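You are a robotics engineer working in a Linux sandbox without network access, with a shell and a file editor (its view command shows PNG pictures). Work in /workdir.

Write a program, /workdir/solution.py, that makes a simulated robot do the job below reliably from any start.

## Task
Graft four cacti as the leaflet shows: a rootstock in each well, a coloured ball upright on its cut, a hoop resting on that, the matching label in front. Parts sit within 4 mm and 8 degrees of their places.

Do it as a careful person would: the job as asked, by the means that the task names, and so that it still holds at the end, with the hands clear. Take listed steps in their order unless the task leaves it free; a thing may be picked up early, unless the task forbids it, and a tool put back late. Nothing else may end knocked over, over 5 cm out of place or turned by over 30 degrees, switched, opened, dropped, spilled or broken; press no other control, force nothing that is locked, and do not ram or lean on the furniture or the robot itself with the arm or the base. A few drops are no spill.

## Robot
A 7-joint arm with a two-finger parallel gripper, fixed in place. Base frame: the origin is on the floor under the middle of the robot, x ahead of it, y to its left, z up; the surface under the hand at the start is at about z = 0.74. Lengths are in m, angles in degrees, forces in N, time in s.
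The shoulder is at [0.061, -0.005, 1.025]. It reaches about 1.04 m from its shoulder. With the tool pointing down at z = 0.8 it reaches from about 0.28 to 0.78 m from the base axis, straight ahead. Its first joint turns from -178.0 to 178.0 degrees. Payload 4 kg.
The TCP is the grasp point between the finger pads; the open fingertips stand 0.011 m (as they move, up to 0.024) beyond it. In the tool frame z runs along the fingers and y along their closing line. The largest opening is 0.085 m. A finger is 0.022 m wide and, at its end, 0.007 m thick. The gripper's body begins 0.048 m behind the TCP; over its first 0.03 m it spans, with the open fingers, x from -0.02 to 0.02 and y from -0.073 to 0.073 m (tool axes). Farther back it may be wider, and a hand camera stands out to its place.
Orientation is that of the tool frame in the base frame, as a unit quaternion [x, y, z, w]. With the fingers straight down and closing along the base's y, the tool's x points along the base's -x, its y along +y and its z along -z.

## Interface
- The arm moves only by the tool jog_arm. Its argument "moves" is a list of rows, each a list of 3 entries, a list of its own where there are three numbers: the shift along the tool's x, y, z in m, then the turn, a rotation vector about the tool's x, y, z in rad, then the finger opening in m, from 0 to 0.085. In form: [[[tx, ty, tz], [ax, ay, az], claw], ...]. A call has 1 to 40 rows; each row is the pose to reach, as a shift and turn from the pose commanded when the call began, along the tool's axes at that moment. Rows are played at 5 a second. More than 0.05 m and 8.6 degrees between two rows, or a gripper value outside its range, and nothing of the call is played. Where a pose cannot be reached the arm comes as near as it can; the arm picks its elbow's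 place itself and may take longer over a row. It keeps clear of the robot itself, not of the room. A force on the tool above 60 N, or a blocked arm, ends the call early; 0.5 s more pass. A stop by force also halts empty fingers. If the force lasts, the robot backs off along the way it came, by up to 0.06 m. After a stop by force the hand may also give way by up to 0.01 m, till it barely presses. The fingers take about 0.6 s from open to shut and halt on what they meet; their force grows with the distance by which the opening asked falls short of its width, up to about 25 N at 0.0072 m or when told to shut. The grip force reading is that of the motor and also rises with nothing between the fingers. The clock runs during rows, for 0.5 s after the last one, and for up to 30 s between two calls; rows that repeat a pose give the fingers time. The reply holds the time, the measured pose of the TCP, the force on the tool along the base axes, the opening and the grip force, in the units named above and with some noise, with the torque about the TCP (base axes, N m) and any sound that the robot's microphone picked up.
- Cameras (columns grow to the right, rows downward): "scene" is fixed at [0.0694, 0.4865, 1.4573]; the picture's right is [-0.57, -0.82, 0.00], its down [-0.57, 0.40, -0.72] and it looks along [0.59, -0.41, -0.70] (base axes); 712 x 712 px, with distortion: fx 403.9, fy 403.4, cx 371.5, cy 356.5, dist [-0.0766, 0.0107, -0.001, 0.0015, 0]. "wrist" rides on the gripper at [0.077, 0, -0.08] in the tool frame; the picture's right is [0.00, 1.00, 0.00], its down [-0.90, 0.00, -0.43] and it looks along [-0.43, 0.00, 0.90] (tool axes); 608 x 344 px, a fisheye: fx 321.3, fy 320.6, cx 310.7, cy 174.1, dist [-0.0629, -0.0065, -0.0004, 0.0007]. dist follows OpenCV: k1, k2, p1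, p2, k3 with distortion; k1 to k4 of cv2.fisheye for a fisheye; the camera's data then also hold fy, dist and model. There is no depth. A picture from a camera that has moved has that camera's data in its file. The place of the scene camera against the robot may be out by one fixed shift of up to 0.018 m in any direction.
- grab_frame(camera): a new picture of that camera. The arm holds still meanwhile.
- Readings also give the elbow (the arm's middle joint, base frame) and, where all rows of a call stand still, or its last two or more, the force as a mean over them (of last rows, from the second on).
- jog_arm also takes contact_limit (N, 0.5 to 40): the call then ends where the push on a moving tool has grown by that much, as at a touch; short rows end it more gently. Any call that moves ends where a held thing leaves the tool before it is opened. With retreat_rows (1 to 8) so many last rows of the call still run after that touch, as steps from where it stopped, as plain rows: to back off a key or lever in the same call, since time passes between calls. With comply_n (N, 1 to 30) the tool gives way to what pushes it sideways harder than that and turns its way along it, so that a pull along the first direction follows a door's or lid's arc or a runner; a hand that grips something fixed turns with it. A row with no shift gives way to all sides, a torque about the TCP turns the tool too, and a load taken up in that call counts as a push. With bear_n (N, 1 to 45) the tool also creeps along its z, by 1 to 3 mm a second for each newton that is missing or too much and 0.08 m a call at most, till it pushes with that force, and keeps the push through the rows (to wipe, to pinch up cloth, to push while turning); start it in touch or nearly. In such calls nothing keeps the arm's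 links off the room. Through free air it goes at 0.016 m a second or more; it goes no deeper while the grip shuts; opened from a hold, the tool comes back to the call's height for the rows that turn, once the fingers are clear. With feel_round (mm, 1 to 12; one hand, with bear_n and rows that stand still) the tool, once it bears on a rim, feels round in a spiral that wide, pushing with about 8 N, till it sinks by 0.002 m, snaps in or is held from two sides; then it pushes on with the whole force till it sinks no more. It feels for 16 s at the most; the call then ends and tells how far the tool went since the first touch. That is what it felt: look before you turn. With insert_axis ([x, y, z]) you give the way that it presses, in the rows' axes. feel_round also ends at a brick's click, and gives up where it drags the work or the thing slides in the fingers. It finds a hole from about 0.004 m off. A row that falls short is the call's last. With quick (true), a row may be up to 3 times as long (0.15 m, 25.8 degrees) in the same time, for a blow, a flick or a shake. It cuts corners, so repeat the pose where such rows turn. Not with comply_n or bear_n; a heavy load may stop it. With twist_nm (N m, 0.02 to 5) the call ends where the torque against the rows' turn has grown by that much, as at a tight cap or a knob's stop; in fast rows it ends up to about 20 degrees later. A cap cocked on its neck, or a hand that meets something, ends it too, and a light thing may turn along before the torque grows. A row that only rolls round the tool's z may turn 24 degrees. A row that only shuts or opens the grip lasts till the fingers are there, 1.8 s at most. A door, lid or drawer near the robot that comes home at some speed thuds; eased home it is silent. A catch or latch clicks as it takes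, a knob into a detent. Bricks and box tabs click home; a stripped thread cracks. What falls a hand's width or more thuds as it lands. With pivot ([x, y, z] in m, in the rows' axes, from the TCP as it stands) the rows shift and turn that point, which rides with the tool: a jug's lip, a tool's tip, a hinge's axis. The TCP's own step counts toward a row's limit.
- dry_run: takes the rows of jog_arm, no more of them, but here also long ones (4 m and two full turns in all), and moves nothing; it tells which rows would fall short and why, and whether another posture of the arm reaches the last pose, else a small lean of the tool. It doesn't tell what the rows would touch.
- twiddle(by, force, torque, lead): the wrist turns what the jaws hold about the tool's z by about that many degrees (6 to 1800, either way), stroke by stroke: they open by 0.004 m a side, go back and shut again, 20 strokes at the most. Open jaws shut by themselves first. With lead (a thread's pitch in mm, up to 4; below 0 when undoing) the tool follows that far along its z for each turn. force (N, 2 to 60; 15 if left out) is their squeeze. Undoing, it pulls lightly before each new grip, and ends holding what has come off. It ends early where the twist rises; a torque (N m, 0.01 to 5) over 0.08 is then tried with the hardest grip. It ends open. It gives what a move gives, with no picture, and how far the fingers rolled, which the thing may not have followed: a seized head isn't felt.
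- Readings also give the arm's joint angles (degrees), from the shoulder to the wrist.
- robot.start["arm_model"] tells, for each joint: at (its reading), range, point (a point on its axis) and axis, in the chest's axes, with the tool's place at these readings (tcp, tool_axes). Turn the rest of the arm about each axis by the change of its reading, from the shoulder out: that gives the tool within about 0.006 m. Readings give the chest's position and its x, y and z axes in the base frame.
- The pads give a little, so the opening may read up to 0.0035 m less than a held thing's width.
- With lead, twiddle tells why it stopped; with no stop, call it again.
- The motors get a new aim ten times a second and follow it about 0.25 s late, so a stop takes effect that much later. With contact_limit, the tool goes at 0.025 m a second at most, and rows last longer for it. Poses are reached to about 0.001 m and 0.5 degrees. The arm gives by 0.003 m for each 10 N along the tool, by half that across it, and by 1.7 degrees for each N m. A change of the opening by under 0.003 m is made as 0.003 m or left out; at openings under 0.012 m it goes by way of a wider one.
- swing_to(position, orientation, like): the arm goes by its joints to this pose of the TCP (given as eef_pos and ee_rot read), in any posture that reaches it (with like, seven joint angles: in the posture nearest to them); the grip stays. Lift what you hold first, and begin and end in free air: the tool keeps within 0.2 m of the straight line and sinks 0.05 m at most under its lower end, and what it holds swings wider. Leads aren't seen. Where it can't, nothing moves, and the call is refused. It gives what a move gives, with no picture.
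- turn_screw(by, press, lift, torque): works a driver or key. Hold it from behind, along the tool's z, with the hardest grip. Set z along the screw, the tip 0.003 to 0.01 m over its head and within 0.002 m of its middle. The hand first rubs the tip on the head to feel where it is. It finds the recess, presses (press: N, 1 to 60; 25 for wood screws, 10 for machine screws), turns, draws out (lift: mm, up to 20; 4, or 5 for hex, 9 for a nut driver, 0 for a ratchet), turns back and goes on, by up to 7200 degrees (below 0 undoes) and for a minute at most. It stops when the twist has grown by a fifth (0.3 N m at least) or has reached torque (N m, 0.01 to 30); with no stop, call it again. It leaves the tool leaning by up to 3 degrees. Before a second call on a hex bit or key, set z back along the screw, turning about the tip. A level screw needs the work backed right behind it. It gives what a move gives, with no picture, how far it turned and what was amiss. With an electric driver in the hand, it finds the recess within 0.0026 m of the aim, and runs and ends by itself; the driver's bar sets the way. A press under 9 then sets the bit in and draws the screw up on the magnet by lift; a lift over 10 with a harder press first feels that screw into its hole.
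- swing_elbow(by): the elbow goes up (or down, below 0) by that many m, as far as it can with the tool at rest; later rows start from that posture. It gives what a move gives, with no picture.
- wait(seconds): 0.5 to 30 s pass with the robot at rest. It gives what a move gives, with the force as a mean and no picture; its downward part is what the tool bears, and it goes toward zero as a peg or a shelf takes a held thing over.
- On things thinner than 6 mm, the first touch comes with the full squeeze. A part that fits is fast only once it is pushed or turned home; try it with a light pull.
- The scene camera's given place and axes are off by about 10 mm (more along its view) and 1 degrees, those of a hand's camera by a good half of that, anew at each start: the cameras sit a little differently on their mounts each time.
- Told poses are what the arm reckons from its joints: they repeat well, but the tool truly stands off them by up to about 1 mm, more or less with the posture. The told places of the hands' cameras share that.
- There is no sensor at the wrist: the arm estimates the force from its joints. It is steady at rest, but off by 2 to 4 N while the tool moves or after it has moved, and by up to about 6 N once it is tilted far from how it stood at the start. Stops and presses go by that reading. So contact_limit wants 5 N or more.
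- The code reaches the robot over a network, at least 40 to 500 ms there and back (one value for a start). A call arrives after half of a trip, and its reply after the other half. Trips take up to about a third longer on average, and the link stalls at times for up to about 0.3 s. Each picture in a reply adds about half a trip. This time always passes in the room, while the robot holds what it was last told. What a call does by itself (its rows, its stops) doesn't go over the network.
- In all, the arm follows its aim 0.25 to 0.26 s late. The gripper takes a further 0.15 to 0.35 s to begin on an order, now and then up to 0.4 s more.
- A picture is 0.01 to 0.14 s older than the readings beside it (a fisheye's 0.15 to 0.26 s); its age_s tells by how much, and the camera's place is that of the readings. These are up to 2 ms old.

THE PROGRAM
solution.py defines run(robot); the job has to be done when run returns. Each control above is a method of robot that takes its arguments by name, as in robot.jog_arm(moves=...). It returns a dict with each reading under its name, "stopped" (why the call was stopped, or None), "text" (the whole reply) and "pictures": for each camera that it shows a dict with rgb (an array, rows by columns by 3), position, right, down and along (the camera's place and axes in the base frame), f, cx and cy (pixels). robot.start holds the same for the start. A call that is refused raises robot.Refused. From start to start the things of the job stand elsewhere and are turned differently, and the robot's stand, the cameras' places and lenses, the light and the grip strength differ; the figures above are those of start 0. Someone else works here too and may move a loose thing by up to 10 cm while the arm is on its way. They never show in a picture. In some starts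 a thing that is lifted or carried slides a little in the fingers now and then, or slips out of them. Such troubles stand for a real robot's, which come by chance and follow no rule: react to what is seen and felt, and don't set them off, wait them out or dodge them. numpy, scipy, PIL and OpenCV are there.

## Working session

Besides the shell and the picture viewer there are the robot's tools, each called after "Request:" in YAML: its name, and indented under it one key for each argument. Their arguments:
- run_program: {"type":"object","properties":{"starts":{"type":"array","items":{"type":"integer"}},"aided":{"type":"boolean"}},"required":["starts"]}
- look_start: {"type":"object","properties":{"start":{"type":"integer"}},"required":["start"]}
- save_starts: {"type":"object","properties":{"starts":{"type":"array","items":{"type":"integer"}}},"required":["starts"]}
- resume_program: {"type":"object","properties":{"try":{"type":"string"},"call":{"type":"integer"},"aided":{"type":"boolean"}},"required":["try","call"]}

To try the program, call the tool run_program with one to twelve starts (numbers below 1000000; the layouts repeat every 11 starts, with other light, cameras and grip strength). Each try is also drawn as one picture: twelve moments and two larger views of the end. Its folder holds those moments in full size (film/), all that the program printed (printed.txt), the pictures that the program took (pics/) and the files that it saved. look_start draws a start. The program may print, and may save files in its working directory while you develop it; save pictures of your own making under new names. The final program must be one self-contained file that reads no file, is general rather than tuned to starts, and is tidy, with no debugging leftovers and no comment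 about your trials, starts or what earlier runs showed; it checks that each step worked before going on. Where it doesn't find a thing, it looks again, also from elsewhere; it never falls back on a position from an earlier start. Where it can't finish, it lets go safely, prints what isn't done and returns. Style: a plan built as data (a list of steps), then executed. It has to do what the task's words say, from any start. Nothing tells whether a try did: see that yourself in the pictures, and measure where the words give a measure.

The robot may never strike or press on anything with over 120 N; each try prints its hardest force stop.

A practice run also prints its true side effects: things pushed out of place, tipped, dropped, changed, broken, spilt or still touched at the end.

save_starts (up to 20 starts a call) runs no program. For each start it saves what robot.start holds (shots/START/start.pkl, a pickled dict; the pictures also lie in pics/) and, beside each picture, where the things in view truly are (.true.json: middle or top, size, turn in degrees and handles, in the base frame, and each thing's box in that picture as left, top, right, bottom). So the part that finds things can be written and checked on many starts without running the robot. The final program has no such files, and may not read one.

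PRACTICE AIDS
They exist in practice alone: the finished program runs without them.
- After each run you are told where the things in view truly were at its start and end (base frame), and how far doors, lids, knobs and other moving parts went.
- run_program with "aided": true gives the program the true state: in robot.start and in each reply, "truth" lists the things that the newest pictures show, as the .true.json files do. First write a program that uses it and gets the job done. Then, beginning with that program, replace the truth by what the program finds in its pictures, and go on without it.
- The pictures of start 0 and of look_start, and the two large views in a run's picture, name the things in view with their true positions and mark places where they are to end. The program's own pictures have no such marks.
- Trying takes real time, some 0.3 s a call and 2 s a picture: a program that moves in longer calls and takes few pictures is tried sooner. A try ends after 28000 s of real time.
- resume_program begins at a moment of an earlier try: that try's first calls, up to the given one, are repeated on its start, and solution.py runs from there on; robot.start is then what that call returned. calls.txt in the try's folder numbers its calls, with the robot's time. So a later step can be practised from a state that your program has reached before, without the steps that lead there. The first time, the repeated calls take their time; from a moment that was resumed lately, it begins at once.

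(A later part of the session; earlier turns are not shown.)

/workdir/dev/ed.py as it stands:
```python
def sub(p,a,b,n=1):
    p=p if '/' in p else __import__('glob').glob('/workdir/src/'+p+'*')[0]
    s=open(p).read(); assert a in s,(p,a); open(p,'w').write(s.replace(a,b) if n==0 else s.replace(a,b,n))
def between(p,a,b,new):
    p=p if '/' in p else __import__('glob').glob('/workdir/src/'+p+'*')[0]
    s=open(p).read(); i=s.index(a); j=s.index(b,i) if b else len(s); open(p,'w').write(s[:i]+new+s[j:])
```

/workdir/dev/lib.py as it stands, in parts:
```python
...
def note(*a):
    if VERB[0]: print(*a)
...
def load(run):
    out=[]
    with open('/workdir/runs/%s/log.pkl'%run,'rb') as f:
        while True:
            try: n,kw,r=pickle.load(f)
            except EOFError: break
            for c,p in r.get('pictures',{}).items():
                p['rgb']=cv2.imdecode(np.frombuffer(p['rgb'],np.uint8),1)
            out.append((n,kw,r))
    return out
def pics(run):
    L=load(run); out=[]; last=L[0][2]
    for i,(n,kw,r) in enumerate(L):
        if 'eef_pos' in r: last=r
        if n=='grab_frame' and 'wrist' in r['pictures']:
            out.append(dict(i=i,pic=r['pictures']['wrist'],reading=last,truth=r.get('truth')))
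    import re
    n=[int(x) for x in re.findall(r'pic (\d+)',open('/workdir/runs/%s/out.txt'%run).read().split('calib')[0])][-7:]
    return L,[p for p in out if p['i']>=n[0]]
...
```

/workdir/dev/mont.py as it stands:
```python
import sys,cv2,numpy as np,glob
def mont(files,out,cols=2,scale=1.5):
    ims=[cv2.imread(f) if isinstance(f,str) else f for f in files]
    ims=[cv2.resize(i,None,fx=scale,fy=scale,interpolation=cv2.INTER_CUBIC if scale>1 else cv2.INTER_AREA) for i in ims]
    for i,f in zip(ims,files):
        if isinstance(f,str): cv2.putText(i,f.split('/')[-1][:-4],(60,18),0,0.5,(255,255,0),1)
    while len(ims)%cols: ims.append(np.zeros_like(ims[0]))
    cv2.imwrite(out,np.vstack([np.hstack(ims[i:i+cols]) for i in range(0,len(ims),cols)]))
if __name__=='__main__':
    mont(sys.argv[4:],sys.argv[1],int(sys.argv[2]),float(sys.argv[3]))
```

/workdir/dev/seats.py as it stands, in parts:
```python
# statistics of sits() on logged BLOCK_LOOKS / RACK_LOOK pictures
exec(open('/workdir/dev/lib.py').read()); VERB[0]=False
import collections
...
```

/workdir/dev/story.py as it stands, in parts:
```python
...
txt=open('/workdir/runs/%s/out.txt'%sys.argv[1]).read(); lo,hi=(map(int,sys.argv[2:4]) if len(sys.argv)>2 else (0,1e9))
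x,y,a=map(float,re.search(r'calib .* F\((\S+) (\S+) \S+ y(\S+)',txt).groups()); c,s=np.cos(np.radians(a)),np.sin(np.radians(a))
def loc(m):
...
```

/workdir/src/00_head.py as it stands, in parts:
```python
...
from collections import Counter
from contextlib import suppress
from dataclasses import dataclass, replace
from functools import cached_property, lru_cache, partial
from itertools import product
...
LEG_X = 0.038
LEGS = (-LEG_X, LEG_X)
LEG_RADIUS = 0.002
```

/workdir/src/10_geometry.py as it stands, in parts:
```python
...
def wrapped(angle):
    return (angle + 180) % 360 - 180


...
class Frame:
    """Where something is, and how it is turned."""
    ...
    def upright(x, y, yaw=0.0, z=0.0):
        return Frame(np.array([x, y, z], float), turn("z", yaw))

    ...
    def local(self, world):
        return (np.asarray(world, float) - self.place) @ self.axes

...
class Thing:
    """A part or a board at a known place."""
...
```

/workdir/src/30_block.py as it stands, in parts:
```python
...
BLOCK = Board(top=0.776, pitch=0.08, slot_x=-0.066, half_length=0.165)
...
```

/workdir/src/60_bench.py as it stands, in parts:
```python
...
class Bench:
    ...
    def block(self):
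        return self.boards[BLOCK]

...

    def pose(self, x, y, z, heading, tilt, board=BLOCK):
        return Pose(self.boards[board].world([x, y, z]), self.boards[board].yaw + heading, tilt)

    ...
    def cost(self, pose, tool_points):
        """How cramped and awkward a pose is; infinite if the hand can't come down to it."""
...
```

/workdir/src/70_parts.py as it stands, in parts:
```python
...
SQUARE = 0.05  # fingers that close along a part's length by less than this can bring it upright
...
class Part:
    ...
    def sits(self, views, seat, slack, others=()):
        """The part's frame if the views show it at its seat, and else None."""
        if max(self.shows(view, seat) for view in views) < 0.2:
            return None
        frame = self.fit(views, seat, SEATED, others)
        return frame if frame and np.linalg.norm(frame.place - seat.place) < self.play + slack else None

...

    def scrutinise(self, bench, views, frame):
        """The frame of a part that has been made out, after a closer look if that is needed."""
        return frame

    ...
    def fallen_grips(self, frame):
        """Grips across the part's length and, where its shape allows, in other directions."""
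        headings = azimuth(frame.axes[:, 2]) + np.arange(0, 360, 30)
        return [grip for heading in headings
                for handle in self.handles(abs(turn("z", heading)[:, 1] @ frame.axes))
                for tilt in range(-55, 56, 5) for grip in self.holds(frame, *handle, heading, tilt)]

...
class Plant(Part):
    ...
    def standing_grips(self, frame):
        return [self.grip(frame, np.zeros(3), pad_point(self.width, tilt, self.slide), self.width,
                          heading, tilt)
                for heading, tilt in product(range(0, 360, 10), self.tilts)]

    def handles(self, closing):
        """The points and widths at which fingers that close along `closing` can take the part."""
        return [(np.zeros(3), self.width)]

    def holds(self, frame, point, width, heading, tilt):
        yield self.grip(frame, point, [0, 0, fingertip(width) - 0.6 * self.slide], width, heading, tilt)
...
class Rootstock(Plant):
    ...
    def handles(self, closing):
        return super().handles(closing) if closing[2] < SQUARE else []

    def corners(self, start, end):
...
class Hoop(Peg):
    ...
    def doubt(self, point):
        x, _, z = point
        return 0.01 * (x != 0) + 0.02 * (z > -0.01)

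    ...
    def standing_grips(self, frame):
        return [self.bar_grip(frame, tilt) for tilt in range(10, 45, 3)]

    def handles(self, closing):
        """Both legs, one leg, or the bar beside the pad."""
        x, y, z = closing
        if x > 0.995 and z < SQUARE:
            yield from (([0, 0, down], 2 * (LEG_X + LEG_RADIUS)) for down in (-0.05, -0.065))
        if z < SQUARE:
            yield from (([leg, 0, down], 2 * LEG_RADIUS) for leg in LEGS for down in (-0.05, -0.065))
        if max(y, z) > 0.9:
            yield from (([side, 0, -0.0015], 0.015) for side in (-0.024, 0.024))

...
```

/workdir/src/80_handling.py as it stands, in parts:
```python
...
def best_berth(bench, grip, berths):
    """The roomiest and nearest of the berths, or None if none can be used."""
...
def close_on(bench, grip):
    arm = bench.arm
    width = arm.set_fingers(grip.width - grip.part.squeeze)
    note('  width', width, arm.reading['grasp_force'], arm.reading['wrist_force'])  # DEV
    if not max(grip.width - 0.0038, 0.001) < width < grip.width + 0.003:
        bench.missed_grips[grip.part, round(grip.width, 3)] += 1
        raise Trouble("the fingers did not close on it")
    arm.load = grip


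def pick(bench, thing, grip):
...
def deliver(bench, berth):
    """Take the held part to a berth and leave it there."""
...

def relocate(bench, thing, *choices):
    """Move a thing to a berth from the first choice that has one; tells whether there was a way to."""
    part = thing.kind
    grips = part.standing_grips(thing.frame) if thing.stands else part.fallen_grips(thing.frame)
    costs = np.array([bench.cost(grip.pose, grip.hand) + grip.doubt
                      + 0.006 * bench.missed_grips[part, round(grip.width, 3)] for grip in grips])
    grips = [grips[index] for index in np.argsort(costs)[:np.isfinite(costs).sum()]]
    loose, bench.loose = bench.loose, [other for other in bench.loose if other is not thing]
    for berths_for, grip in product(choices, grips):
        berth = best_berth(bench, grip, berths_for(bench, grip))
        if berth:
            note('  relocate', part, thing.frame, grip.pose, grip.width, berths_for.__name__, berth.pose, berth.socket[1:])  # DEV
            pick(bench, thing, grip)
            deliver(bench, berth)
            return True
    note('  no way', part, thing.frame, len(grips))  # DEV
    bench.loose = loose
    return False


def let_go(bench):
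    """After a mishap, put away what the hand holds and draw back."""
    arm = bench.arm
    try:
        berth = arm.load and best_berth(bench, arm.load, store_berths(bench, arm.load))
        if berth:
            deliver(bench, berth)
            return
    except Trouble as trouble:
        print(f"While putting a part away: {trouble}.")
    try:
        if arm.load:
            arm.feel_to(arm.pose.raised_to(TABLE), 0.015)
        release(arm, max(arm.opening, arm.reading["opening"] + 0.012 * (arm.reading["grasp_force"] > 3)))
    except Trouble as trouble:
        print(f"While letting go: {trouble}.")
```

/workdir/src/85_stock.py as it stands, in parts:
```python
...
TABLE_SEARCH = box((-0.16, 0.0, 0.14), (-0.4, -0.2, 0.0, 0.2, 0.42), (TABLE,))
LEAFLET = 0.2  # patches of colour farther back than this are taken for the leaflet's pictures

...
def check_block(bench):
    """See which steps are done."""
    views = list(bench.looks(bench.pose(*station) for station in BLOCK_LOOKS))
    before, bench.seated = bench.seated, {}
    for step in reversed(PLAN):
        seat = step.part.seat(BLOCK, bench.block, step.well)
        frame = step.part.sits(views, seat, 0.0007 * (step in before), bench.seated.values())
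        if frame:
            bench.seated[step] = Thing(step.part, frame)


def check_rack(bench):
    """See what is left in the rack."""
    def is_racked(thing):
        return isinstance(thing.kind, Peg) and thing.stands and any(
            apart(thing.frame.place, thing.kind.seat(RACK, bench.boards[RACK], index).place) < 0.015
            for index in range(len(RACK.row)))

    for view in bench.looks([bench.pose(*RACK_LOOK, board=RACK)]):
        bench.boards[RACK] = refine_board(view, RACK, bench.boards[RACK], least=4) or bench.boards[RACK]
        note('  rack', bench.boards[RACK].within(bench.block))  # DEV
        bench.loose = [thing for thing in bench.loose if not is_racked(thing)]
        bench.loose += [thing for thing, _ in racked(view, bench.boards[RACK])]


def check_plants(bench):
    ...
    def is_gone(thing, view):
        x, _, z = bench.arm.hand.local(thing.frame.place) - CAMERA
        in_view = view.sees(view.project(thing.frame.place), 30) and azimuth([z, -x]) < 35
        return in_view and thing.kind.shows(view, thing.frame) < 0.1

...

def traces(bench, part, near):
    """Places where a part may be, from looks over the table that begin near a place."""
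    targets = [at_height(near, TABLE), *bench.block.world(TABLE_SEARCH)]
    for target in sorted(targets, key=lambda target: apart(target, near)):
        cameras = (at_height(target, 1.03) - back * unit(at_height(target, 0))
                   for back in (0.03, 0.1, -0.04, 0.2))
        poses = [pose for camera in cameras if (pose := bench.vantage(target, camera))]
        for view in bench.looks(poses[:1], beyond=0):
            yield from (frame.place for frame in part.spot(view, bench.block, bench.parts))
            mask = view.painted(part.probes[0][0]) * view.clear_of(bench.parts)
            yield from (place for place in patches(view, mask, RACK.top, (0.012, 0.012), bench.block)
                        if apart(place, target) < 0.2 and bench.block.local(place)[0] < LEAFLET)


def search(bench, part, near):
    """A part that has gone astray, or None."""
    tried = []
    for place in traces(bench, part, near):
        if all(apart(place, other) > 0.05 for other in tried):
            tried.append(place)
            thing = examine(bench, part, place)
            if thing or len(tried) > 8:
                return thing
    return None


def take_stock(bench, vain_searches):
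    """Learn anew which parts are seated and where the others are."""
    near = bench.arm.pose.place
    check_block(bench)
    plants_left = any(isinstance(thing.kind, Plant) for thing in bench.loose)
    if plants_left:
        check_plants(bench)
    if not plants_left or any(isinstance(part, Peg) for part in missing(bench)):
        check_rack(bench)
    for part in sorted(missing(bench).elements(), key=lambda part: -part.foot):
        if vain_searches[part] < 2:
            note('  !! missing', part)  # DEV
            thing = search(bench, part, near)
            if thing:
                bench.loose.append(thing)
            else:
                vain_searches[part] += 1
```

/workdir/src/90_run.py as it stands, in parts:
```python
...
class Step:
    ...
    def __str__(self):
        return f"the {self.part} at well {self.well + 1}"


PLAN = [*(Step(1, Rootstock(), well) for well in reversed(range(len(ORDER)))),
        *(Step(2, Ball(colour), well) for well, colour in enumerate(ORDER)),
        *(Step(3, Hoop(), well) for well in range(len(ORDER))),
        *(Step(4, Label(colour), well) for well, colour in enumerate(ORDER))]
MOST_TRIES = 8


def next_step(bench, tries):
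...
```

```bash
cd /workdir && export OMP_NUM_THREADS=1; cat > dev/where.py <<'E'
exec(open('/workdir/dev/lib.py').read())
import re
run=sys.argv[1]; txt=open('/workdir/runs/%s/out.txt'%run).read(); b=Frame.upright(*map(float,re.search(r'calib .* F\((\S+) (\S+) \S+ y(\S+)',txt).groups()))
known=[]; i=-1
with open('/workdir/runs/%s/log.pkl'%run,'rb') as f:
    while True:
        try: n,kw,r=pickle.load(f); i+=1
        except EOFError: break
        if 'grasp_force' in r: g=r['grasp_force']
        if g>5: continue
        for t in r.get('truth') or []:
            if sys.argv[2] in t['name'] and not any(np.linalg.norm(np.subtract(t['centre'],k))<.0025 for k in known):
                known.append(t['centre'])
                if i>int(sys.argv[3]) and i<int(sys.argv[4]): print(i,t['name'][:8],np.round((b.local(t['centre'])-[0,0,.74])*1000),'%.0f°'%wrapped(t['yaw']-b.yaw),t['tilt'],end=' | ')
print()
E
python3 dev/where.py 026_start121 ball 195 1300; python3 dev/where.py 026_start121 hoop 195 1300; awk '/pic 20[0-9]\]/{f=1} /pic 23[0-9]\]/{f=0} f' runs/026_start121/out.txt | cut -c1-150 | head -30; awk '/pic 488\]/{f=1} /pic 535\]/{f=0} f' runs/026_start121/out.txt | grep pic | tr -d '\n'
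```

```text
208 orange c [ 20. -84.  49.] -63° 0 | 463 pink cac [  1. -37. 113.] -111° 0 | 666 pink cac [ -3. -34. 113.] -109° 0 | 666 orange c [ -40. -213.   15.] -12° 89 | 744 yellow c [119.  12.  13.] 44° 0 | 916 orange c [-190.  200.   15.] 27° 89 | 
208 grafting [ -24. -160.   75.] 1° 90 | 313 grafting [-167. -267.   11.] 5° 90 | 403 grafting [  2. 119.  78.] 180° 0 | 425 grafting [ 2. 39. 78.] -0° 0 | 447 grafting [  1. -40.  78.] -0° 0 | 463 grafting [   5. -144.   47.] -11° 90 | 548 grafting [-189. -200.   11.] -21° 90 | 666 grafting [ -5. -16.  47.] -16° 90 | 744 grafting [-268.   47.   43.] -15° 87 | 744 grafting [-205.    9.   11.] -6° 90 | 828 grafting [ 227. -249.   11.] 47° 90 | 828 grafting [-205. -112.   68.] 17° 180 | 
  [pic 208]
  [pic 210]
   fit pink ball 2 F(0.5986 -0.1973 0.8515 y-12.7 l0.0) 0.9 moved [0.491 0.411 0.538] TRUE-est [ 0.4  0.3 -0.5] yaw -122.0 tilt 0
   fit yellow ball 2 F(0.6149 -0.1203 0.8511 y-12.7 l0.0) 0.8667 moved [-0.829 -0.603  0.113] TRUE-est [ 1.1  0.3 -0.1] yaw 69.0 tilt 0
   fit red ball 2 F(0.6328 -0.0421 0.8507 y-12.7 l0.0) 0.9667 moved [-0.565 -0.467 -0.289] TRUE-est [1.2 0.1 0.3] yaw -135.0 tilt 0
   fit rootstock 2 F(0.6326 -0.0424 0.7940 y-12.7 l0.0) 0.6667 moved [-0.767 -0.76  -1.007] TRUE-est [1.4 0.4 1. ] yaw -168.0 tilt 0
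   fit rootstock 2 F(0.6148 -0.1197 0.7938 y-12.7 l0.0) 0.7132 moved [-0.874  0.012 -1.203] TRUE-est [1.2 0.7 1.2] yaw -108.0 tilt 0
   fit rootstock 2 F(0.5985 -0.1972 0.7934 y-12.7 l0.0) 0.6667 moved [ 0.431  0.585 -1.597] TRUE-est [0.5 1.2 1.6] yaw -92.0 tilt 0
   fit rootstock 2 F(0.5827 -0.2764 0.7947 y-12.7 l0.0) 0.252 moved [ 2.239 -0.613 -0.312] TRUE-est [-0.7  0.4  0.3] yaw -78.0 tilt 0
  [pic 212]
  rack F(0.0028 -0.3348 0.0000 y0.0 l0.0)
   fit hoop 1 F(0.5406 -0.4648 0.8737 y-12.7 l0.0) 0.9333 moved [-0.802 -3.293 -0.318] TRUE-est [1.4 0.8 0.3] yaw -13.0 tilt 2
   fit hoop 1 F(0.5295 -0.5136 0.8739 y-12.7 l0.0) 0.9333 moved [-0.843 -3.327 -0.051] TRUE-est [0.5 0.6 0.1] yaw -13.0 tilt 2
   fit hoop 1 F(0.5187 -0.5624 0.8740 y-12.7 l0.0) 0.9474 moved [-0.651 -3.326  0.004] TRUE-est [ 0.3  1.4 -0. ] yaw -13.0 tilt 2
   fit red label 1 F(0.4536 -0.4419 0.8021 y-12.7 l0.0) 0.9079 moved [ 0.027 -0.224  0.07 ] TRUE-est [ 1.4 -0.1 -0.1] yaw -103.0 tilt 0
   fit yellow label 1 F(0.4315 -0.5390 0.8032 y-12.7 l0.0) 0.8312 moved [-0.065  0.297  1.165] TRUE-est [ 0.5 -0.  -1.2] yaw -103.0 tilt 0
   fit pink label 1 F(0.4648 -0.3932 0.8019 y-12.7 l0.0) 0.8816 moved [ 0.163 -0.219 -0.098] TRUE-est [1.2 0.2 0.1] yaw -103.0 tilt 0
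   fit orange label 1 F(0.4424 -0.4905 0.8030 y-12.7 l0.0) 0.8312 moved [-0.218  0.025  0.982] TRUE-est [ 0.6  0.5 -1. ] yaw -103.0 tilt 0
  !! missing hoop
  [pic 214]
  [pic 217]
  [pic 221]
  [pic 225]
  [pic 228]
  [pic 488]  [pic 490]  [pic 493]  [pic 496]  [pic 499]  [pic 502]  [pic 505]  [pic 508]  [pic 511]  [pic 514]  [pic 517]  [pic 520]  [pic 522]  [pic 525]  [pic 528]  [pic 531]  [pic 533]
```

```bash
cd /workdir && export OMP_NUM_THREADS=1; python3 dev/story.py 026_start127 440 1330; python3 dev/where.py 026_start127 hoop 440 1400
```

```text
446 == hoop at well 2; > hoop F(4 -310 134 0° 0°) P(-22 -310 141 0° 10°) 0.016 berths P(-27 40 147 0° 10°) (1,); DROP hoop 39 F(-27 40 199 -180° 170°); missing hoop; ex hoop F(1 -1 47 5° 90°) e1 tilt 90; missing pink ball; ex pink ball F(119 -93 15 -23° 89°) e2 tilt 89
496 == pink ball at well 3; no way hoop F(1 -1 47 5° 90°) 0; > pink ball F(119 -93 15 -23° 89°) P(116 -92 33 158° -10°) 0.03 open P(-192 -197 33 158° -10°) (); !fingers did not close on it; missing pink ball; ex pink ball F(118 -92 15 160° 89°) e1 tilt 89
526 == pink ball at well 3; no way hoop F(1 -1 47 5° 90°) 0; > pink ball F(118 -92 15 160° 89°) P(115 -90 33 160° -10°) 0.03 open P(-192 -197 33 160° -10°) (); !fingers did not close on it; missing pink ball; ex pink ball F(120 -91 15 157° 91°) e1 tilt 89
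557 == pink ball at well 3; no way hoop F(1 -1 47 5° 90°) 0; > pink ball F(120 -91 15 157° 91°) P(117 -89 33 157° -10°) 0.03 open P(-192 -197 33 157° -10°) (); LEFT; missing hoop; ex hoop F(1 -1 47 5° 90°) e1 tilt 90; missing pink ball; ex pink ball F(-170 -149 15 -99° 43°) e1 tilt 43
626 == pink ball at well 3; no way hoop F(1 -1 47 5° 90°) 0; > pink ball F(-170 -149 15 -99° 43°) P(-172 -154 33 68° 15°) 0.03 store P(-188 -192 27 80° -28°) (); missing pink ball; ex pink ball F(-190 -201 11 -43° 1°) e1 tilt 0
674 == pink ball at well 3; no way hoop F(1 -1 47 5° 90°) 0; > pink ball F(-190 -201 11 -43° 0°) P(-190 -201 26 46° 0°) 0.03 berths P(0 -40 126 74° -0°) (2,)
697 == hoop at well 2; no way hoop F(1 -1 47 5° 90°) 0; > hoop F(5 -360 134 0° 0°) P(-24 -360 141 0° 16°) 0.016 berths P(-29 40 147 0° 16°) (1,); missing hoop; ex hoop F(-4 -2 47 2° 90°) e1 tilt 90
736 == hoop at well 3; no way hoop F(-4 -2 47 2° 90°) 0; > hoop F(5 -410 134 0° 0°) P(-29 -410 140 0° 28°) 0.016 berths P(-34 -40 146 0° 28°) (2,); DROP hoop 41 F(-34 -40 198 -180° 152°); missing hoop; ex hoop None None; missing yellow ball
853 == yellow ball at well 2; no way hoop F(-4 -2 47 2° 90°) 0; > hoop F(-1 44 141 0° 0°) P(-28 44 147 0° 10°) 0.016 store P(-22 -260 141 0° 10°) (0,); DROP hoop 4 F(-28 44 214 -180° 170°); missing hoop; ex hoop None None; ex hoop F(36 -18 55 149° 101°) e1 tilt 102; missing hoop; ex hoop None None; ex hoop F(0 105 140 -1° 76°) e64 tilt 3; missing red ball; missing yellow ball; ex yellow ball F(-1 44 112 122° 2°) e1 tilt 0
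1021 == yellow ball at well 2; > hoop F(0 105 140 -1° 76°) P(1 166 129 89° 25°) 0.08 store P(5 -305 73 90° -51°) (1,); !fingers did not close on it; missing hoop; ex hoop None None; ex hoop F(0 107 141 -180° 35°) e3 tilt 32; missing red ball
1127 == yellow ball at well 2; > hoop F(0 107 141 -180° 35°) P(0 79 102 -90° 0°) 0.08 store P(5 -259 86 90° -35°) (0,); !something is in fingers' way; missing hoop; ex hoop None None; ex hoop F(0 108 140 180° 41°) e9 tilt 33
1192 == yellow ball at well 2; > hoop F(0 108 140 180° 41°) P(0 75 105 -90° 5°) 0.08 store P(5 -258 86 90° -36°) (0,); !something is in fingers' way; missing hoop; ex hoop None None; ex hoop None None; ex hoop F(0 108 140 180° 40°) e7 tilt 33
1282 == yellow ball at well 2; > hoop F(0 108 140 180° 40°) P(0 76 105 -90° 5°) 0.08 store P(5 -258 86 90° -35°) (0,); !something is in fingers' way; missing hoop; ex hoop None None
442 grafting [  0. 120.  78.] 0° 0 | 458 grafting [-4. 61. 47.] 4° 90 | 715 grafting [-7. 60. 47.] 2° 90 | 715 grafting [ 1. 40. 78.] 0° 0 | 748 grafting [  9. -72.  68.] -31° 102 | 864 grafting [-8. 64. 46.] 4° 88 | 864 grafting [ 0. 74. 89.] 0° 32 | 1140 grafting [  0. 123.  78.] 0° 3 | 
```

```bash
cd /workdir && export OMP_NUM_THREADS=1; python3 - <<'E'
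exec(open('dev/ed.py').read())
sub('00',"from contextlib import suppress\n","from contextlib import suppress\nfrom copy import copy\n")
# handles
sub('70','''    def handles(self, closing):
        """The points and widths at which fingers that close along `closing` can take the part."""
        return [(np.zeros(3), self.width)]

''','')
sub('70','''        return super().handles(closing) if closing[2] < SQUARE else []
''','''        return [(np.zeros(3), self.width)] if closing[2] < SQUARE else []
''')
sub('70','''    def scrutinise(self, bench, views, frame):
        """Only its''','''    def handles(self, closing):
        return [(np.zeros(3), self.width if closing[2] < 0.75 else 0.028)]

    def scrutinise(self, bench, views, frame):
        """Only its''')
sub('70','''        """Grips across the part's length and, where its shape allows, in other directions."""''','''        """Grips on the part's handles: the points and widths that suit a direction of closing."""''')
sub('70','''        x, y, z = closing
        if x > 0.995 and z < SQUARE:
            yield from (([0, 0, down], 2 * (LEG_X + LEG_RADIUS)) for down in (-0.05, -0.065))
        if z < SQUARE:
            yield from (([leg, 0, down], 2 * LEG_RADIUS) for leg in LEGS for down in (-0.05, -0.065))
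''','''        x, y, z = closing
        downs = (-0.035, -0.05, -0.065, -0.08, -0.095) if z < SQUARE else ()
        if x > 0.995:
            yield from (([0, 0, down], 2 * (LEG_X + LEG_RADIUS)) for down in downs)
        yield from (([leg, 0, down], 2 * LEG_RADIUS) for leg in LEGS for down in downs)
''')
sub('70',"return 0.01 * (x != 0) + 0.02 * (z > -0.01)","return 0.01 * (x != 0) + 6 * (z + 0.058) ** 2")
# planning apart from moving
between('80','def relocate(','def let_go','''def find_way(bench, thing, *choices):
    """A grip on a thing and a berth for it, from the first choice that has one, or None."""
    part = thing.kind
    grips = part.standing_grips(thing.frame) if thing.stands else part.fallen_grips(thing.frame)
    costs = np.array([bench.cost(grip.pose, grip.hand) + grip.doubt
                      + 0.006 * bench.missed_grips[part, round(grip.width, 3)] for grip in grips])
    grips = [grips[index] for index in np.argsort(costs)[:np.isfinite(costs).sum()]]
    lifted = copy(bench)
    lifted.forget(thing)
    for berths_for, grip in product(choices, grips):
        berth = best_berth(lifted, grip, berths_for(lifted, grip))
        if berth:
            note('  relocate', part, thing.frame, grip.pose, grip.width, berths_for.__name__, berth.pose, berth.socket[1:])  # DEV
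            return grip, berth
    note('  no way', part, thing.frame, len(grips))  # DEV
    return None


def relocate(bench, thing, *choices):
    """Move a thing to a berth; tells whether there was a way to."""
    way = find_way(bench, thing, *choices)
    if way:
        grip, berth = way
        bench.forget(thing)
        pick(bench, thing, grip)
        deliver(bench, berth)
    return bool(way)


''')
sub('60','''    def pose(self, x, y''','''    def forget(self, *things):
        self.seated = {step: thing for step, thing in self.seated.items() if thing not in things}
        self.loose = [thing for thing in self.loose if thing not in things]

    def pose(self, x, y''')
sub('85','''        bench.loose = [thing for thing in bench.loose if not is_racked(thing)]
''','''        bench.forget(*filter(is_racked, bench.loose))
''')
sub('85','''        bench.loose = [thing for thing in bench.loose
                       if not (isinstance(thing.kind, Plant) and is_gone(thing, view))]
''','''        bench.forget(*(thing for thing in bench.loose if is_gone(thing, view)))
''')
sub('85',"return in_view and thing.kind.shows","return isinstance(thing.kind, Plant) and in_view and thing.kind.shows")
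sub('85','''        seat = step.part.seat(BLOCK, bench.block, step.well)
        frame = step.part.sits(views, seat, 0.0007 * (step in before), bench.seated.values())
        if frame:
            bench.seated[step] = Thing(step.part, frame)
''','''        frame = step.part.sits(views, step.seat(bench), 0.0007 * (step in before), bench.seated.values())
        if frame:
            bench.seated[step] = Thing(step.part, frame)
            bench.forget(*(thing for thing in bench.loose if step.is_near(bench, thing, 0.015)))
''')
between('85','def traces(','    targets =','''def traces(bench, part, near, depth):
    """Places where a part may be: about its seats, and then all over the table, up to a depth."""
    for step in PLAN:
        if step.part == part and step in bench.doubtful:
            yield step.seat(bench).place
''')
sub('85',"bench.block.local(place)[0] < LEAFLET)","bench.block.local(place)[0] < depth)")
sub('85',"def search(bench, part, near):","def search(bench, part, near, depth):")
sub('85',"in traces(bench, part, near):","in traces(bench, part, near, depth):")
sub('85',"LEAFLET = 0.2  # patches of colour farther back than this are taken for the leaflet's pictures","SEARCH_DEPTHS = (0.2, 0.2, 0.3, 0.3)  # colour farther back is taken for the leaflet's pictures")
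between('85','        if vain_searches[part] < 2:',None,'''        if vain_searches[part] < len(SEARCH_DEPTHS):
            note('  !! missing', part)  # DEV
            thing = search(bench, part, near, SEARCH_DEPTHS[vain_searches[part]])
            if thing is None:
                vain_searches[part] += 1
            elif steps := [step for step in PLAN if step.is_near(bench, thing, part.play)]:
                bench.seated[steps[0]] = thing
            else:
                bench.loose.append(thing)
''')
sub('90','''        return f"the {self.part} at well {self.well + 1}"
''','''        return f"the {self.part} at well {self.well + 1}"

    def seat(self, bench):
        return self.part.seat(BLOCK, bench.block, self.well)

    def is_near(self, bench, thing, reach):
        """Is the thing this step's part, standing within reach of its seat?"""
        return (thing.kind == self.part and thing.stands
                and np.linalg.norm(thing.frame.place - self.seat(bench).place) < reach)
''')
E
grep -n "def sits" -A8 src/70_parts.py
```

```text
119:    def sits(self, views, seat, slack, others=()):
120-        """The part's frame if the views show it at its seat, and else None."""
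121-        if max(self.shows(view, seat) for view in views) < 0.2:
122-            return None
123-        frame = self.fit(views, seat, SEATED, others)
124-        return frame if frame and np.linalg.norm(frame.place - seat.place) < self.play + slack else None
125-
126-    def spot(self, view, block, others):
127-        """The frames of such parts that the view shows standing on the table, the clearest first."""
```

```bash
cd /workdir && wc -l src/*.py && cat src/85_stock.py src/90_run.py
```

```text
   25 src/00_head.py
  192 src/10_geometry.py
  100 src/20_view.py
  135 src/30_block.py
  191 src/40_sight.py
  186 src/50_arm.py
  179 src/60_bench.py
  450 src/70_parts.py
  163 src/80_handling.py
  161 src/85_stock.py
  106 src/90_run.py
 1888 total


# ---------------------------------------------------------------- taking stock

# Hand poses as x, y, z, heading and tilt, in the frame of the block or, for RACK_LOOK, the rack.
BLOCK_LOOKS = [(-0.06, 0.07, 0.95, 0, 22), (-0.06, -0.07, 0.95, 0, 22)]
RACK_LOOK = (-0.085, 0.005, 0.955, 0, 25)
RACK_SEARCH = [(-0.08, -0.33, 0.96, 0, 25), (-0.08, -0.25, 1.02, -30, 20), (-0.08, 0.33, 0.96, 20, 25)]
PLANT_SEARCH = [(-0.02, 0.29, 0.98, 25, 8), (-0.10, 0.30, 0.98, 100, 0), (0.04, 0.27, 0.97, 60, 10),
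                (-0.16, 0.30, 0.98, 40, 0), (-0.14, 0.12, 0.96, 90, 0)]
TABLE_SEARCH = box((-0.16, 0.0, 0.14), (-0.4, -0.2, 0.0, 0.2, 0.42), (TABLE,))
SEARCH_DEPTHS = (0.2, 0.2, 0.3, 0.3)  # colour farther back is taken for the leaflet's pictures


def missing(bench):
    """How many of each kind of part are neither seated nor known to lie anywhere."""
    return Counter(step.part for step in PLAN) - Counter(thing.kind for thing in bench.parts)


def find_rack(bench):
    """Find the rack by the labels and hoops that stand in it."""
    for view in bench.looks(bench.pose(*station) for station in RACK_SEARCH):
        bars = patches(view, view.painted(BLUE), RACK.top + Hoop.height, (0.09, 0.014), bench.block)
        if len(bars) >= len(RACK.row):
            rack = Frame.upright(*np.mean(bars[:len(RACK.row)], 0)[:2], bench.block.yaw)
            view.boards.append(Thing(RACK, rack))
            pairs = racked(view, rack, slack=0.01)
            shifts = [frame.place - thing.frame.place for thing, frame in pairs if thing.kind != Hoop()]
            note('  rack', rack, np.array(shifts) * 1000)  # DEV
            if len(shifts) >= 2:
                bench.boards[RACK] = replace(rack, place=rack.place + at_height(np.median(shifts, 0), 0))
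                bench.loose += [thing for thing, _ in racked(view, bench.boards[RACK])]
                return
    raise Trouble("the rack is not found")


def racked(view, rack, slack=0.002):
    """The things that stand in the rack's places, each with its frame as seen."""
    pegs = dict.fromkeys(step.part for step in PLAN if isinstance(step.part, Peg))
    things = [Thing(part, part.seat(RACK, rack, index)) for part in pegs for index in range(len(RACK.row))]
    return [(thing, frame) for thing in things if (frame := thing.kind.sits([view], thing.frame, slack))]


def find_plants(bench):
    """Find the rootstocks and balls that stand ready on the table."""
    for view in bench.looks(bench.pose(*station) for station in PLANT_SEARCH):
        for part in missing(bench):
            for frame in part.spot(view, bench.block, bench.parts) if isinstance(part, Plant) else []:
                if missing(bench)[part] and all(apart(frame.place, thing.frame.place) > 0.03
                                                for thing in bench.parts):
                    bench.loose.append(Thing(part, frame))
                    note('  spotted', part, frame, truly(part, frame))  # DEV
        if not any(isinstance(part, Plant) for part in missing(bench)):
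            return


def check_block(bench):
    """See which steps are done."""
    views = list(bench.looks(bench.pose(*station) for station in BLOCK_LOOKS))
    before, bench.seated = bench.seated, {}
    for step in reversed(PLAN):
        frame = step.part.sits(views, step.seat(bench), 0.0007 * (step in before), bench.seated.values())
        if frame:
            bench.seated[step] = Thing(step.part, frame)
            bench.forget(*(thing for thing in bench.loose if step.is_near(bench, thing, 0.015)))


def check_rack(bench):
    """See what is left in the rack."""
    def is_racked(thing):
        return isinstance(thing.kind, Peg) and thing.stands and any(
            apart(thing.frame.place, thing.kind.seat(RACK, bench.boards[RACK], index).place) < 0.015
            for index in range(len(RACK.row)))

    for view in bench.looks([bench.pose(*RACK_LOOK, board=RACK)]):
        bench.boards[RACK] = refine_board(view, RACK, bench.boards[RACK], least=4) or bench.boards[RACK]
        note('  rack', bench.boards[RACK].within(bench.block))  # DEV
        bench.forget(*filter(is_racked, bench.loose))
        bench.loose += [thing for thing, _ in racked(view, bench.boards[RACK])]


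def check_plants(bench):
    """Forget the plants that are no longer where they stood."""
    def is_gone(thing, view):
        x, _, z = bench.arm.hand.local(thing.frame.place) - CAMERA
        in_view = view.sees(view.project(thing.frame.place), 30) and azimuth([z, -x]) < 35
        return isinstance(thing.kind, Plant) and in_view and thing.kind.shows(view, thing.frame) < 0.1

    for view in bench.looks([bench.pose(*PLANT_SEARCH[1])]):
        bench.forget(*(thing for thing in bench.loose if is_gone(thing, view)))


def examine(bench, part, place):
    """The part as it stands or lies near a place, seen from all round, or None."""
    for _ in range(2):
        views = bench.looks_round(place)
        frame = part.make_out(views, place, bench.parts) if views else None
        if frame is None or apart(frame.place, place) < 0.05:
            break
        place = frame.place
    if frame is None or any(thing.distance(frame.place[None]) < 0.001 for thing in bench.parts):
        note('  examined', part, place, None, frame)  # DEV
        return None
    frame = part.scrutinise(bench, views, frame)
    note('  examined', part, place, frame, frame and truly(part, frame))  # DEV
    if frame.lean < part.most_lean:
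        yaw = bench.block.yaw + (frame.yaw - bench.block.yaw + 90) % 180 - 90
        foot = frame.world(-part.foot * UP)
        x, y, _ = foot if isinstance(part, Peg) else frame.place
        frame = Frame.upright(x, y, yaw, TABLE + part.foot if foot[2] < TABLE + 0.005 else frame.place[2])
    return Thing(part, frame)


def traces(bench, part, near, depth):
    """Places where a part may be: about its seats, and then all over the table, up to a depth."""
    for step in PLAN:
        if step.part == part and step in bench.doubtful:
            yield step.seat(bench).place
    targets = [at_height(near, TABLE), *bench.block.world(TABLE_SEARCH)]
    for target in sorted(targets, key=lambda target: apart(target, near)):
        cameras = (at_height(target, 1.03) - back * unit(at_height(target, 0))
                   for back in (0.03, 0.1, -0.04, 0.2))
        poses = [pose for camera in cameras if (pose := bench.vantage(target, camera))]
        for view in bench.looks(poses[:1], beyond=0):
            yield from (frame.place for frame in part.spot(view, bench.block, bench.parts))
            mask = view.painted(part.probes[0][0]) * view.clear_of(bench.parts)
            yield from (place for place in patches(view, mask, RACK.top, (0.012, 0.012), bench.block)
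                        if apart(place, target) < 0.2 and bench.block.local(place)[0] < depth)


def search(bench, part, near, depth):
    """A part that has gone astray, or None."""
    tried = []
    for place in traces(bench, part, near, depth):
        if all(apart(place, other) > 0.05 for other in tried):
            tried.append(place)
            thing = examine(bench, part, place)
            if thing or len(tried) > 8:
                return thing
    return None


def take_stock(bench, vain_searches):
    """Learn anew which parts are seated and where the others are."""
    near = bench.arm.pose.place
    check_block(bench)
    plants_left = any(isinstance(thing.kind, Plant) for thing in bench.loose)
    if plants_left:
        check_plants(bench)
    if not plants_left or any(isinstance(part, Peg) for part in missing(bench)):
        check_rack(bench)
    for part in sorted(missing(bench).elements(), key=lambda part: -part.foot):
        if vain_searches[part] < len(SEARCH_DEPTHS):
            note('  !! missing', part)  # DEV
            thing = search(bench, part, near, SEARCH_DEPTHS[vain_searches[part]])
            if thing is None:
                vain_searches[part] += 1
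            elif steps := [step for step in PLAN if step.is_near(bench, thing, part.play)]:
                bench.seated[steps[0]] = thing
            else:
                bench.loose.append(thing)


# ---------------------------------------------------------------- the plan

@dataclass(frozen=True)
class Step:
    """A part and the well where it belongs; all steps of a stage come before the next stage."""
    stage: int
    part: Part
    well: int

    def __str__(self):
        return f"the {self.part} at well {self.well + 1}"

    def seat(self, bench):
        return self.part.seat(BLOCK, bench.block, self.well)

    def is_near(self, bench, thing, reach):
        """Is the thing this step's part, standing within reach of its seat?"""
        return (thing.kind == self.part and thing.stands
                and np.linalg.norm(thing.frame.place - self.seat(bench).place) < reach)


PLAN = [*(Step(1, Rootstock(), well) for well in reversed(range(len(ORDER)))),
        *(Step(2, Ball(colour), well) for well, colour in enumerate(ORDER)),
        *(Step(3, Hoop(), well) for well in range(len(ORDER))),
        *(Step(4, Label(colour), well) for well, colour in enumerate(ORDER))]
MOST_TRIES = 8


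def next_step(bench, tries):
    """The first step that is not done though those before it at its well are, or None."""
    undone = [step for step in PLAN if step not in bench.seated]
    due = [step for step in undone if tries[step] < MOST_TRIES
           and not any(other.well == step.well and other.stage < step.stage for other in undone)]
    ready = [thing.kind for thing in bench.loose if thing.stands]
    return min(due, key=lambda step: (step.stage, tries[step] // 3, step.part not in ready), default=None)


def clear_fallen(bench, tries):
    """Bring the topmost fallen part a move nearer to standing; tells whether one was moved.

    A part that can't be moved is forgotten now and then, so that it gets a fresh look.
    """
    fallen = [thing for thing in bench.loose if not thing.stands and tries[thing.kind] < 3 * MOST_TRIES]
    for thing in sorted(fallen, key=lambda thing: -thing.frame.place[2]):
        tries[thing.kind] += 1
        if relocate(bench, thing, *remedies(bench, thing)):
            return True
        if tries[thing.kind] % 3 == 0:
            bench.loose.remove(thing)
    return False


def advance(bench, step):
    """Seat the step's part, or take off the hoop that is in its way."""
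    cover = Step(3, Hoop(), step.well)
    if step.stage < cover.stage and cover in bench.seated:
        hoop = Thing(cover.part, bench.seated.pop(cover).frame)
        if relocate(bench, hoop, store_berths):
            return
        raise Trouble("the hoop above it can't be taken off")

    def berths(bench, grip):
        return seat_berths(bench, grip, [(BLOCK, step.well)], step.part.spins if isinstance(step.part, Plant) else [0])

    ready = [thing for thing in bench.loose if thing.kind == step.part and thing.stands]
    ready.sort(key=lambda thing: apart(thing.frame.place, bench.block.place))
    if not any(relocate(bench, thing, berths) for thing in ready):
        raise Trouble("it can't be reached" if ready else "it is not found standing")


def execute(bench):
    tries, vain_searches = Counter(), Counter()
    bench.find_block()
    find_rack(bench)
    find_plants(bench)
    current = not missing(bench)
    for _ in range(len(PLAN) * MOST_TRIES):
        step = None
        try:
            if not current:
                take_stock(bench, vain_searches)
            step, current = next_step(bench, tries), False
            if step is None:
                return
            note('==', step)  # DEV
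            if not clear_fallen(bench, tries):
                tries[step] += 1
                advance(bench, step)
        except Trouble as trouble:
            note('  TROUBLE', trouble)  # DEV
            print(f"Trouble with {step or 'looking round'}: {trouble}.")
            let_go(bench)


def run(robot):
    bench = Bench(robot)
    try:
        execute(bench)
    except (Trouble, robot.Refused) as trouble:
        note('  TROUBLE', trouble)  # DEV
        print(f"Can't go on: {trouble}.")
        let_go(bench)
    undone = [str(step) for step in PLAN if step not in bench.seated]
    print(f"Not done: {', '.join(undone)}." if undone else "All four cacti are grafted.")
```

```bash
cd /workdir && cat src/80_handling.py
```

```text
# ---------------------------------------------------------------- handling

# Places in the block's frame where a part may be set down on the table.
SPOTS = np.array([[-0.19, -0.2, TABLE], [-0.19, 0.0, TABLE], [-0.19, 0.2, TABLE],
                  [-0.08, 0.30, TABLE], [0.02, 0.28, TABLE]])
HANDY = 95  # a part is laid with its top turned this far from the direction away from the robot


@dataclass(frozen=True)
class Berth:
    """A pose in which the held part can be let go, on the table or at a (board, index)."""
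    pose: Pose
    socket: tuple = ()


def seat_berths(bench, grip, sockets, spins):
    return [Berth(grip.standing(grip.part.seat(board, bench.boards[board], index), spin), (board, index))
            for board, index in sockets for spin in spins]


def store_berths(bench, grip):
    """Where a part can stand until it is needed: a plant on the table, the others in the rack."""
    part = grip.part
    if not part.can_stand(grip):
        return []
    if isinstance(part, Plant):
        return [Berth(grip.standing(bench.block.nudged([*spot + part.foot * UP, 0, 0, 0]), spin))
                for spot in SPOTS for spin in range(0, 360, 30)]
    seats = [part.seat(RACK, bench.boards[RACK], index) for index in range(len(RACK.row))]
    free = [(RACK, index) for index, seat in enumerate(seats)
            if all(np.linalg.norm(seat.place - thing.frame.place) > 0.015 for thing in bench.loose)]
    return seat_berths(bench, grip, free, part.spins)


def lying_berths(bench, grip):
    """Where a fallen part can be laid so that it is handy to stand up."""
    return [Berth(grip.laying(place, azimuth(place) + HANDY))
            for place in bench.block.world(SPOTS) if grip.is_square]


def open_berths(bench, grip):
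    """Where a part can be put down as it is, with room all round."""
    return [Berth(grip.resting(place, grip.pose)) for place in bench.block.world(SPOTS)]


def remedies(bench, thing):
    """The kinds of berths that bring a fallen or hemmed-in thing nearer to its seat, best first."""
    middle, top = thing.frame.world(thing.kind.middle), azimuth(thing.frame.axes[:, 2])
    in_the_open = any(apart(middle, place) < 0.03 for place in bench.block.world(SPOTS))
    handy = thing.frame.lean < 110 and abs(wrapped(top - azimuth(middle) - HANDY)) < 20
    return [store_berths, lying_berths, open_berths][:3 - in_the_open - (in_the_open and handy)]


def best_berth(bench, grip, berths):
    """The roomiest and nearest of the berths, or None if none can be used."""
    points = np.concatenate([grip.hand, grip.held.world(grip.part.shape.points)])

    def cost(berth):
        return (bench.cost(berth.pose.shifted(0.002 * UP), grip.hand if berth.socket else points)
                + 0.02 * apart(berth.pose.place, grip.pose.place))

    best = min(berths, key=cost, default=None)
    return best if best and cost(best) < np.inf else None


def close_on(bench, grip):
    arm = bench.arm
    width = arm.set_fingers(grip.width - grip.part.squeeze)
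    note('  width', width, arm.reading['grasp_force'], arm.reading['wrist_force'])  # DEV
    if not max(grip.width - 0.0038, 0.001) < width < grip.width + 0.003:
        bench.missed_grips[grip.part, round(grip.width, 3)] += 1
        raise Trouble("the fingers did not close on it")
    arm.load = grip


def pick(bench, thing, grip):
    arm, part = bench.arm, thing.kind
    bench.travel(grip.pose.shifted((0.04 + part.shape.high[2]) * UP), grip.opening)
    frame = part.confirm(bench.look(), thing)
    if frame is None:
        raise Trouble("it is no longer there")
    pose = grip.pose.shifted(frame.place - thing.frame.place)
    arm.move(pose.raised_to(arm.pose.place[2]), speed=0.05)
    if arm.feel_to(pose.shifted(0.004 * grip.grazing * UP)) and arm.hand.place[2] > pose.place[2] + 0.003:
        raise Trouble("something is in the fingers' way")
    if grip.grazing:
        arm.feel_to(pose.shifted(-0.005 * UP), 0.002, 5)
        note('  grazed', (arm.hand.place - pose.place) * 1000, arm.reading['wrist_force'])  # DEV
        grip = replace(grip, held=frame.within(pose.raised_to(arm.hand.place[2]).frame))
    close_on(bench, grip)
    if isinstance(part, Plant) and thing.stands:
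        held = (part.fit([bench.look()], frame, LEVEL_SHIFTS) or frame).within(arm.hand)
        if np.linalg.norm(held.place - grip.held.place) < 0.005:
            arm.load = replace(grip, held=Frame(held.place * [1, 0, 1], grip.held.axes))


def release(arm, opening):
    """Open the fingers and draw them back along themselves."""
    arm.load = None
    arm.set_fingers(opening)
    arm.move(arm.pose.shifted(-0.045 * arm.pose.axes[:, 2]), speed=0.05)


def deliver(bench, berth):
    """Take the held part to a berth and leave it there."""
    arm, part, held = bench.arm, bench.arm.load.part, bench.arm.load.held
    start, end = (pose.frame.carrying(held).within(bench.block) for pose in (arm.pose, berth.pose))
    bench.carry(berth.pose.shifted(part.hover * UP), part.corners(start, end))
    if berth.socket:
        part.put_in(bench, *berth.socket)
    else:
        arm.feel_to(berth.pose.shifted(-0.01 * UP), 0.006, 5)
        note('  down', (arm.hand.place - berth.pose.place) * 1000)  # DEV
    release(arm, arm.load.opening)


def find_way(bench, thing, *choices):
    """A grip on a thing and a berth for it, from the first choice that has one, or None."""
    part = thing.kind
    grips = part.standing_grips(thing.frame) if thing.stands else part.fallen_grips(thing.frame)
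    costs = np.array([bench.cost(grip.pose, grip.hand) + grip.doubt
                      + 0.006 * bench.missed_grips[part, round(grip.width, 3)] for grip in grips])
    grips = [grips[index] for index in np.argsort(costs)[:np.isfinite(costs).sum()]]
    lifted = copy(bench)
    lifted.forget(thing)
    for berths_for, grip in product(choices, grips):
        berth = best_berth(lifted, grip, berths_for(lifted, grip))
        if berth:
            note('  relocate', part, thing.frame, grip.pose, grip.width, berths_for.__name__, berth.pose, berth.socket[1:])  # DEV
            return grip, berth
    note('  no way', part, thing.frame, len(grips))  # DEV
    return None


def relocate(bench, thing, *choices):
    """Move a thing to a berth; tells whether there was a way to."""
    way = find_way(bench, thing, *choices)
    if way:
        grip, berth = way
        bench.forget(thing)
        pick(bench, thing, grip)
        deliver(bench, berth)
    return bool(way)


def let_go(bench):
    """After a mishap, put away what the hand holds and draw back."""
    arm = bench.arm
    try:
        berth = arm.load and best_berth(bench, arm.load, store_berths(bench, arm.load))
        if berth:
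            deliver(bench, berth)
            return
    except Trouble as trouble:
        print(f"While putting a part away: {trouble}.")
    try:
        if arm.load:
            arm.feel_to(arm.pose.raised_to(TABLE), 0.015)
        release(arm, max(arm.opening, arm.reading["opening"] + 0.012 * (arm.reading["grasp_force"] > 3)))
    except Trouble as trouble:
        print(f"While letting go: {trouble}.")
```

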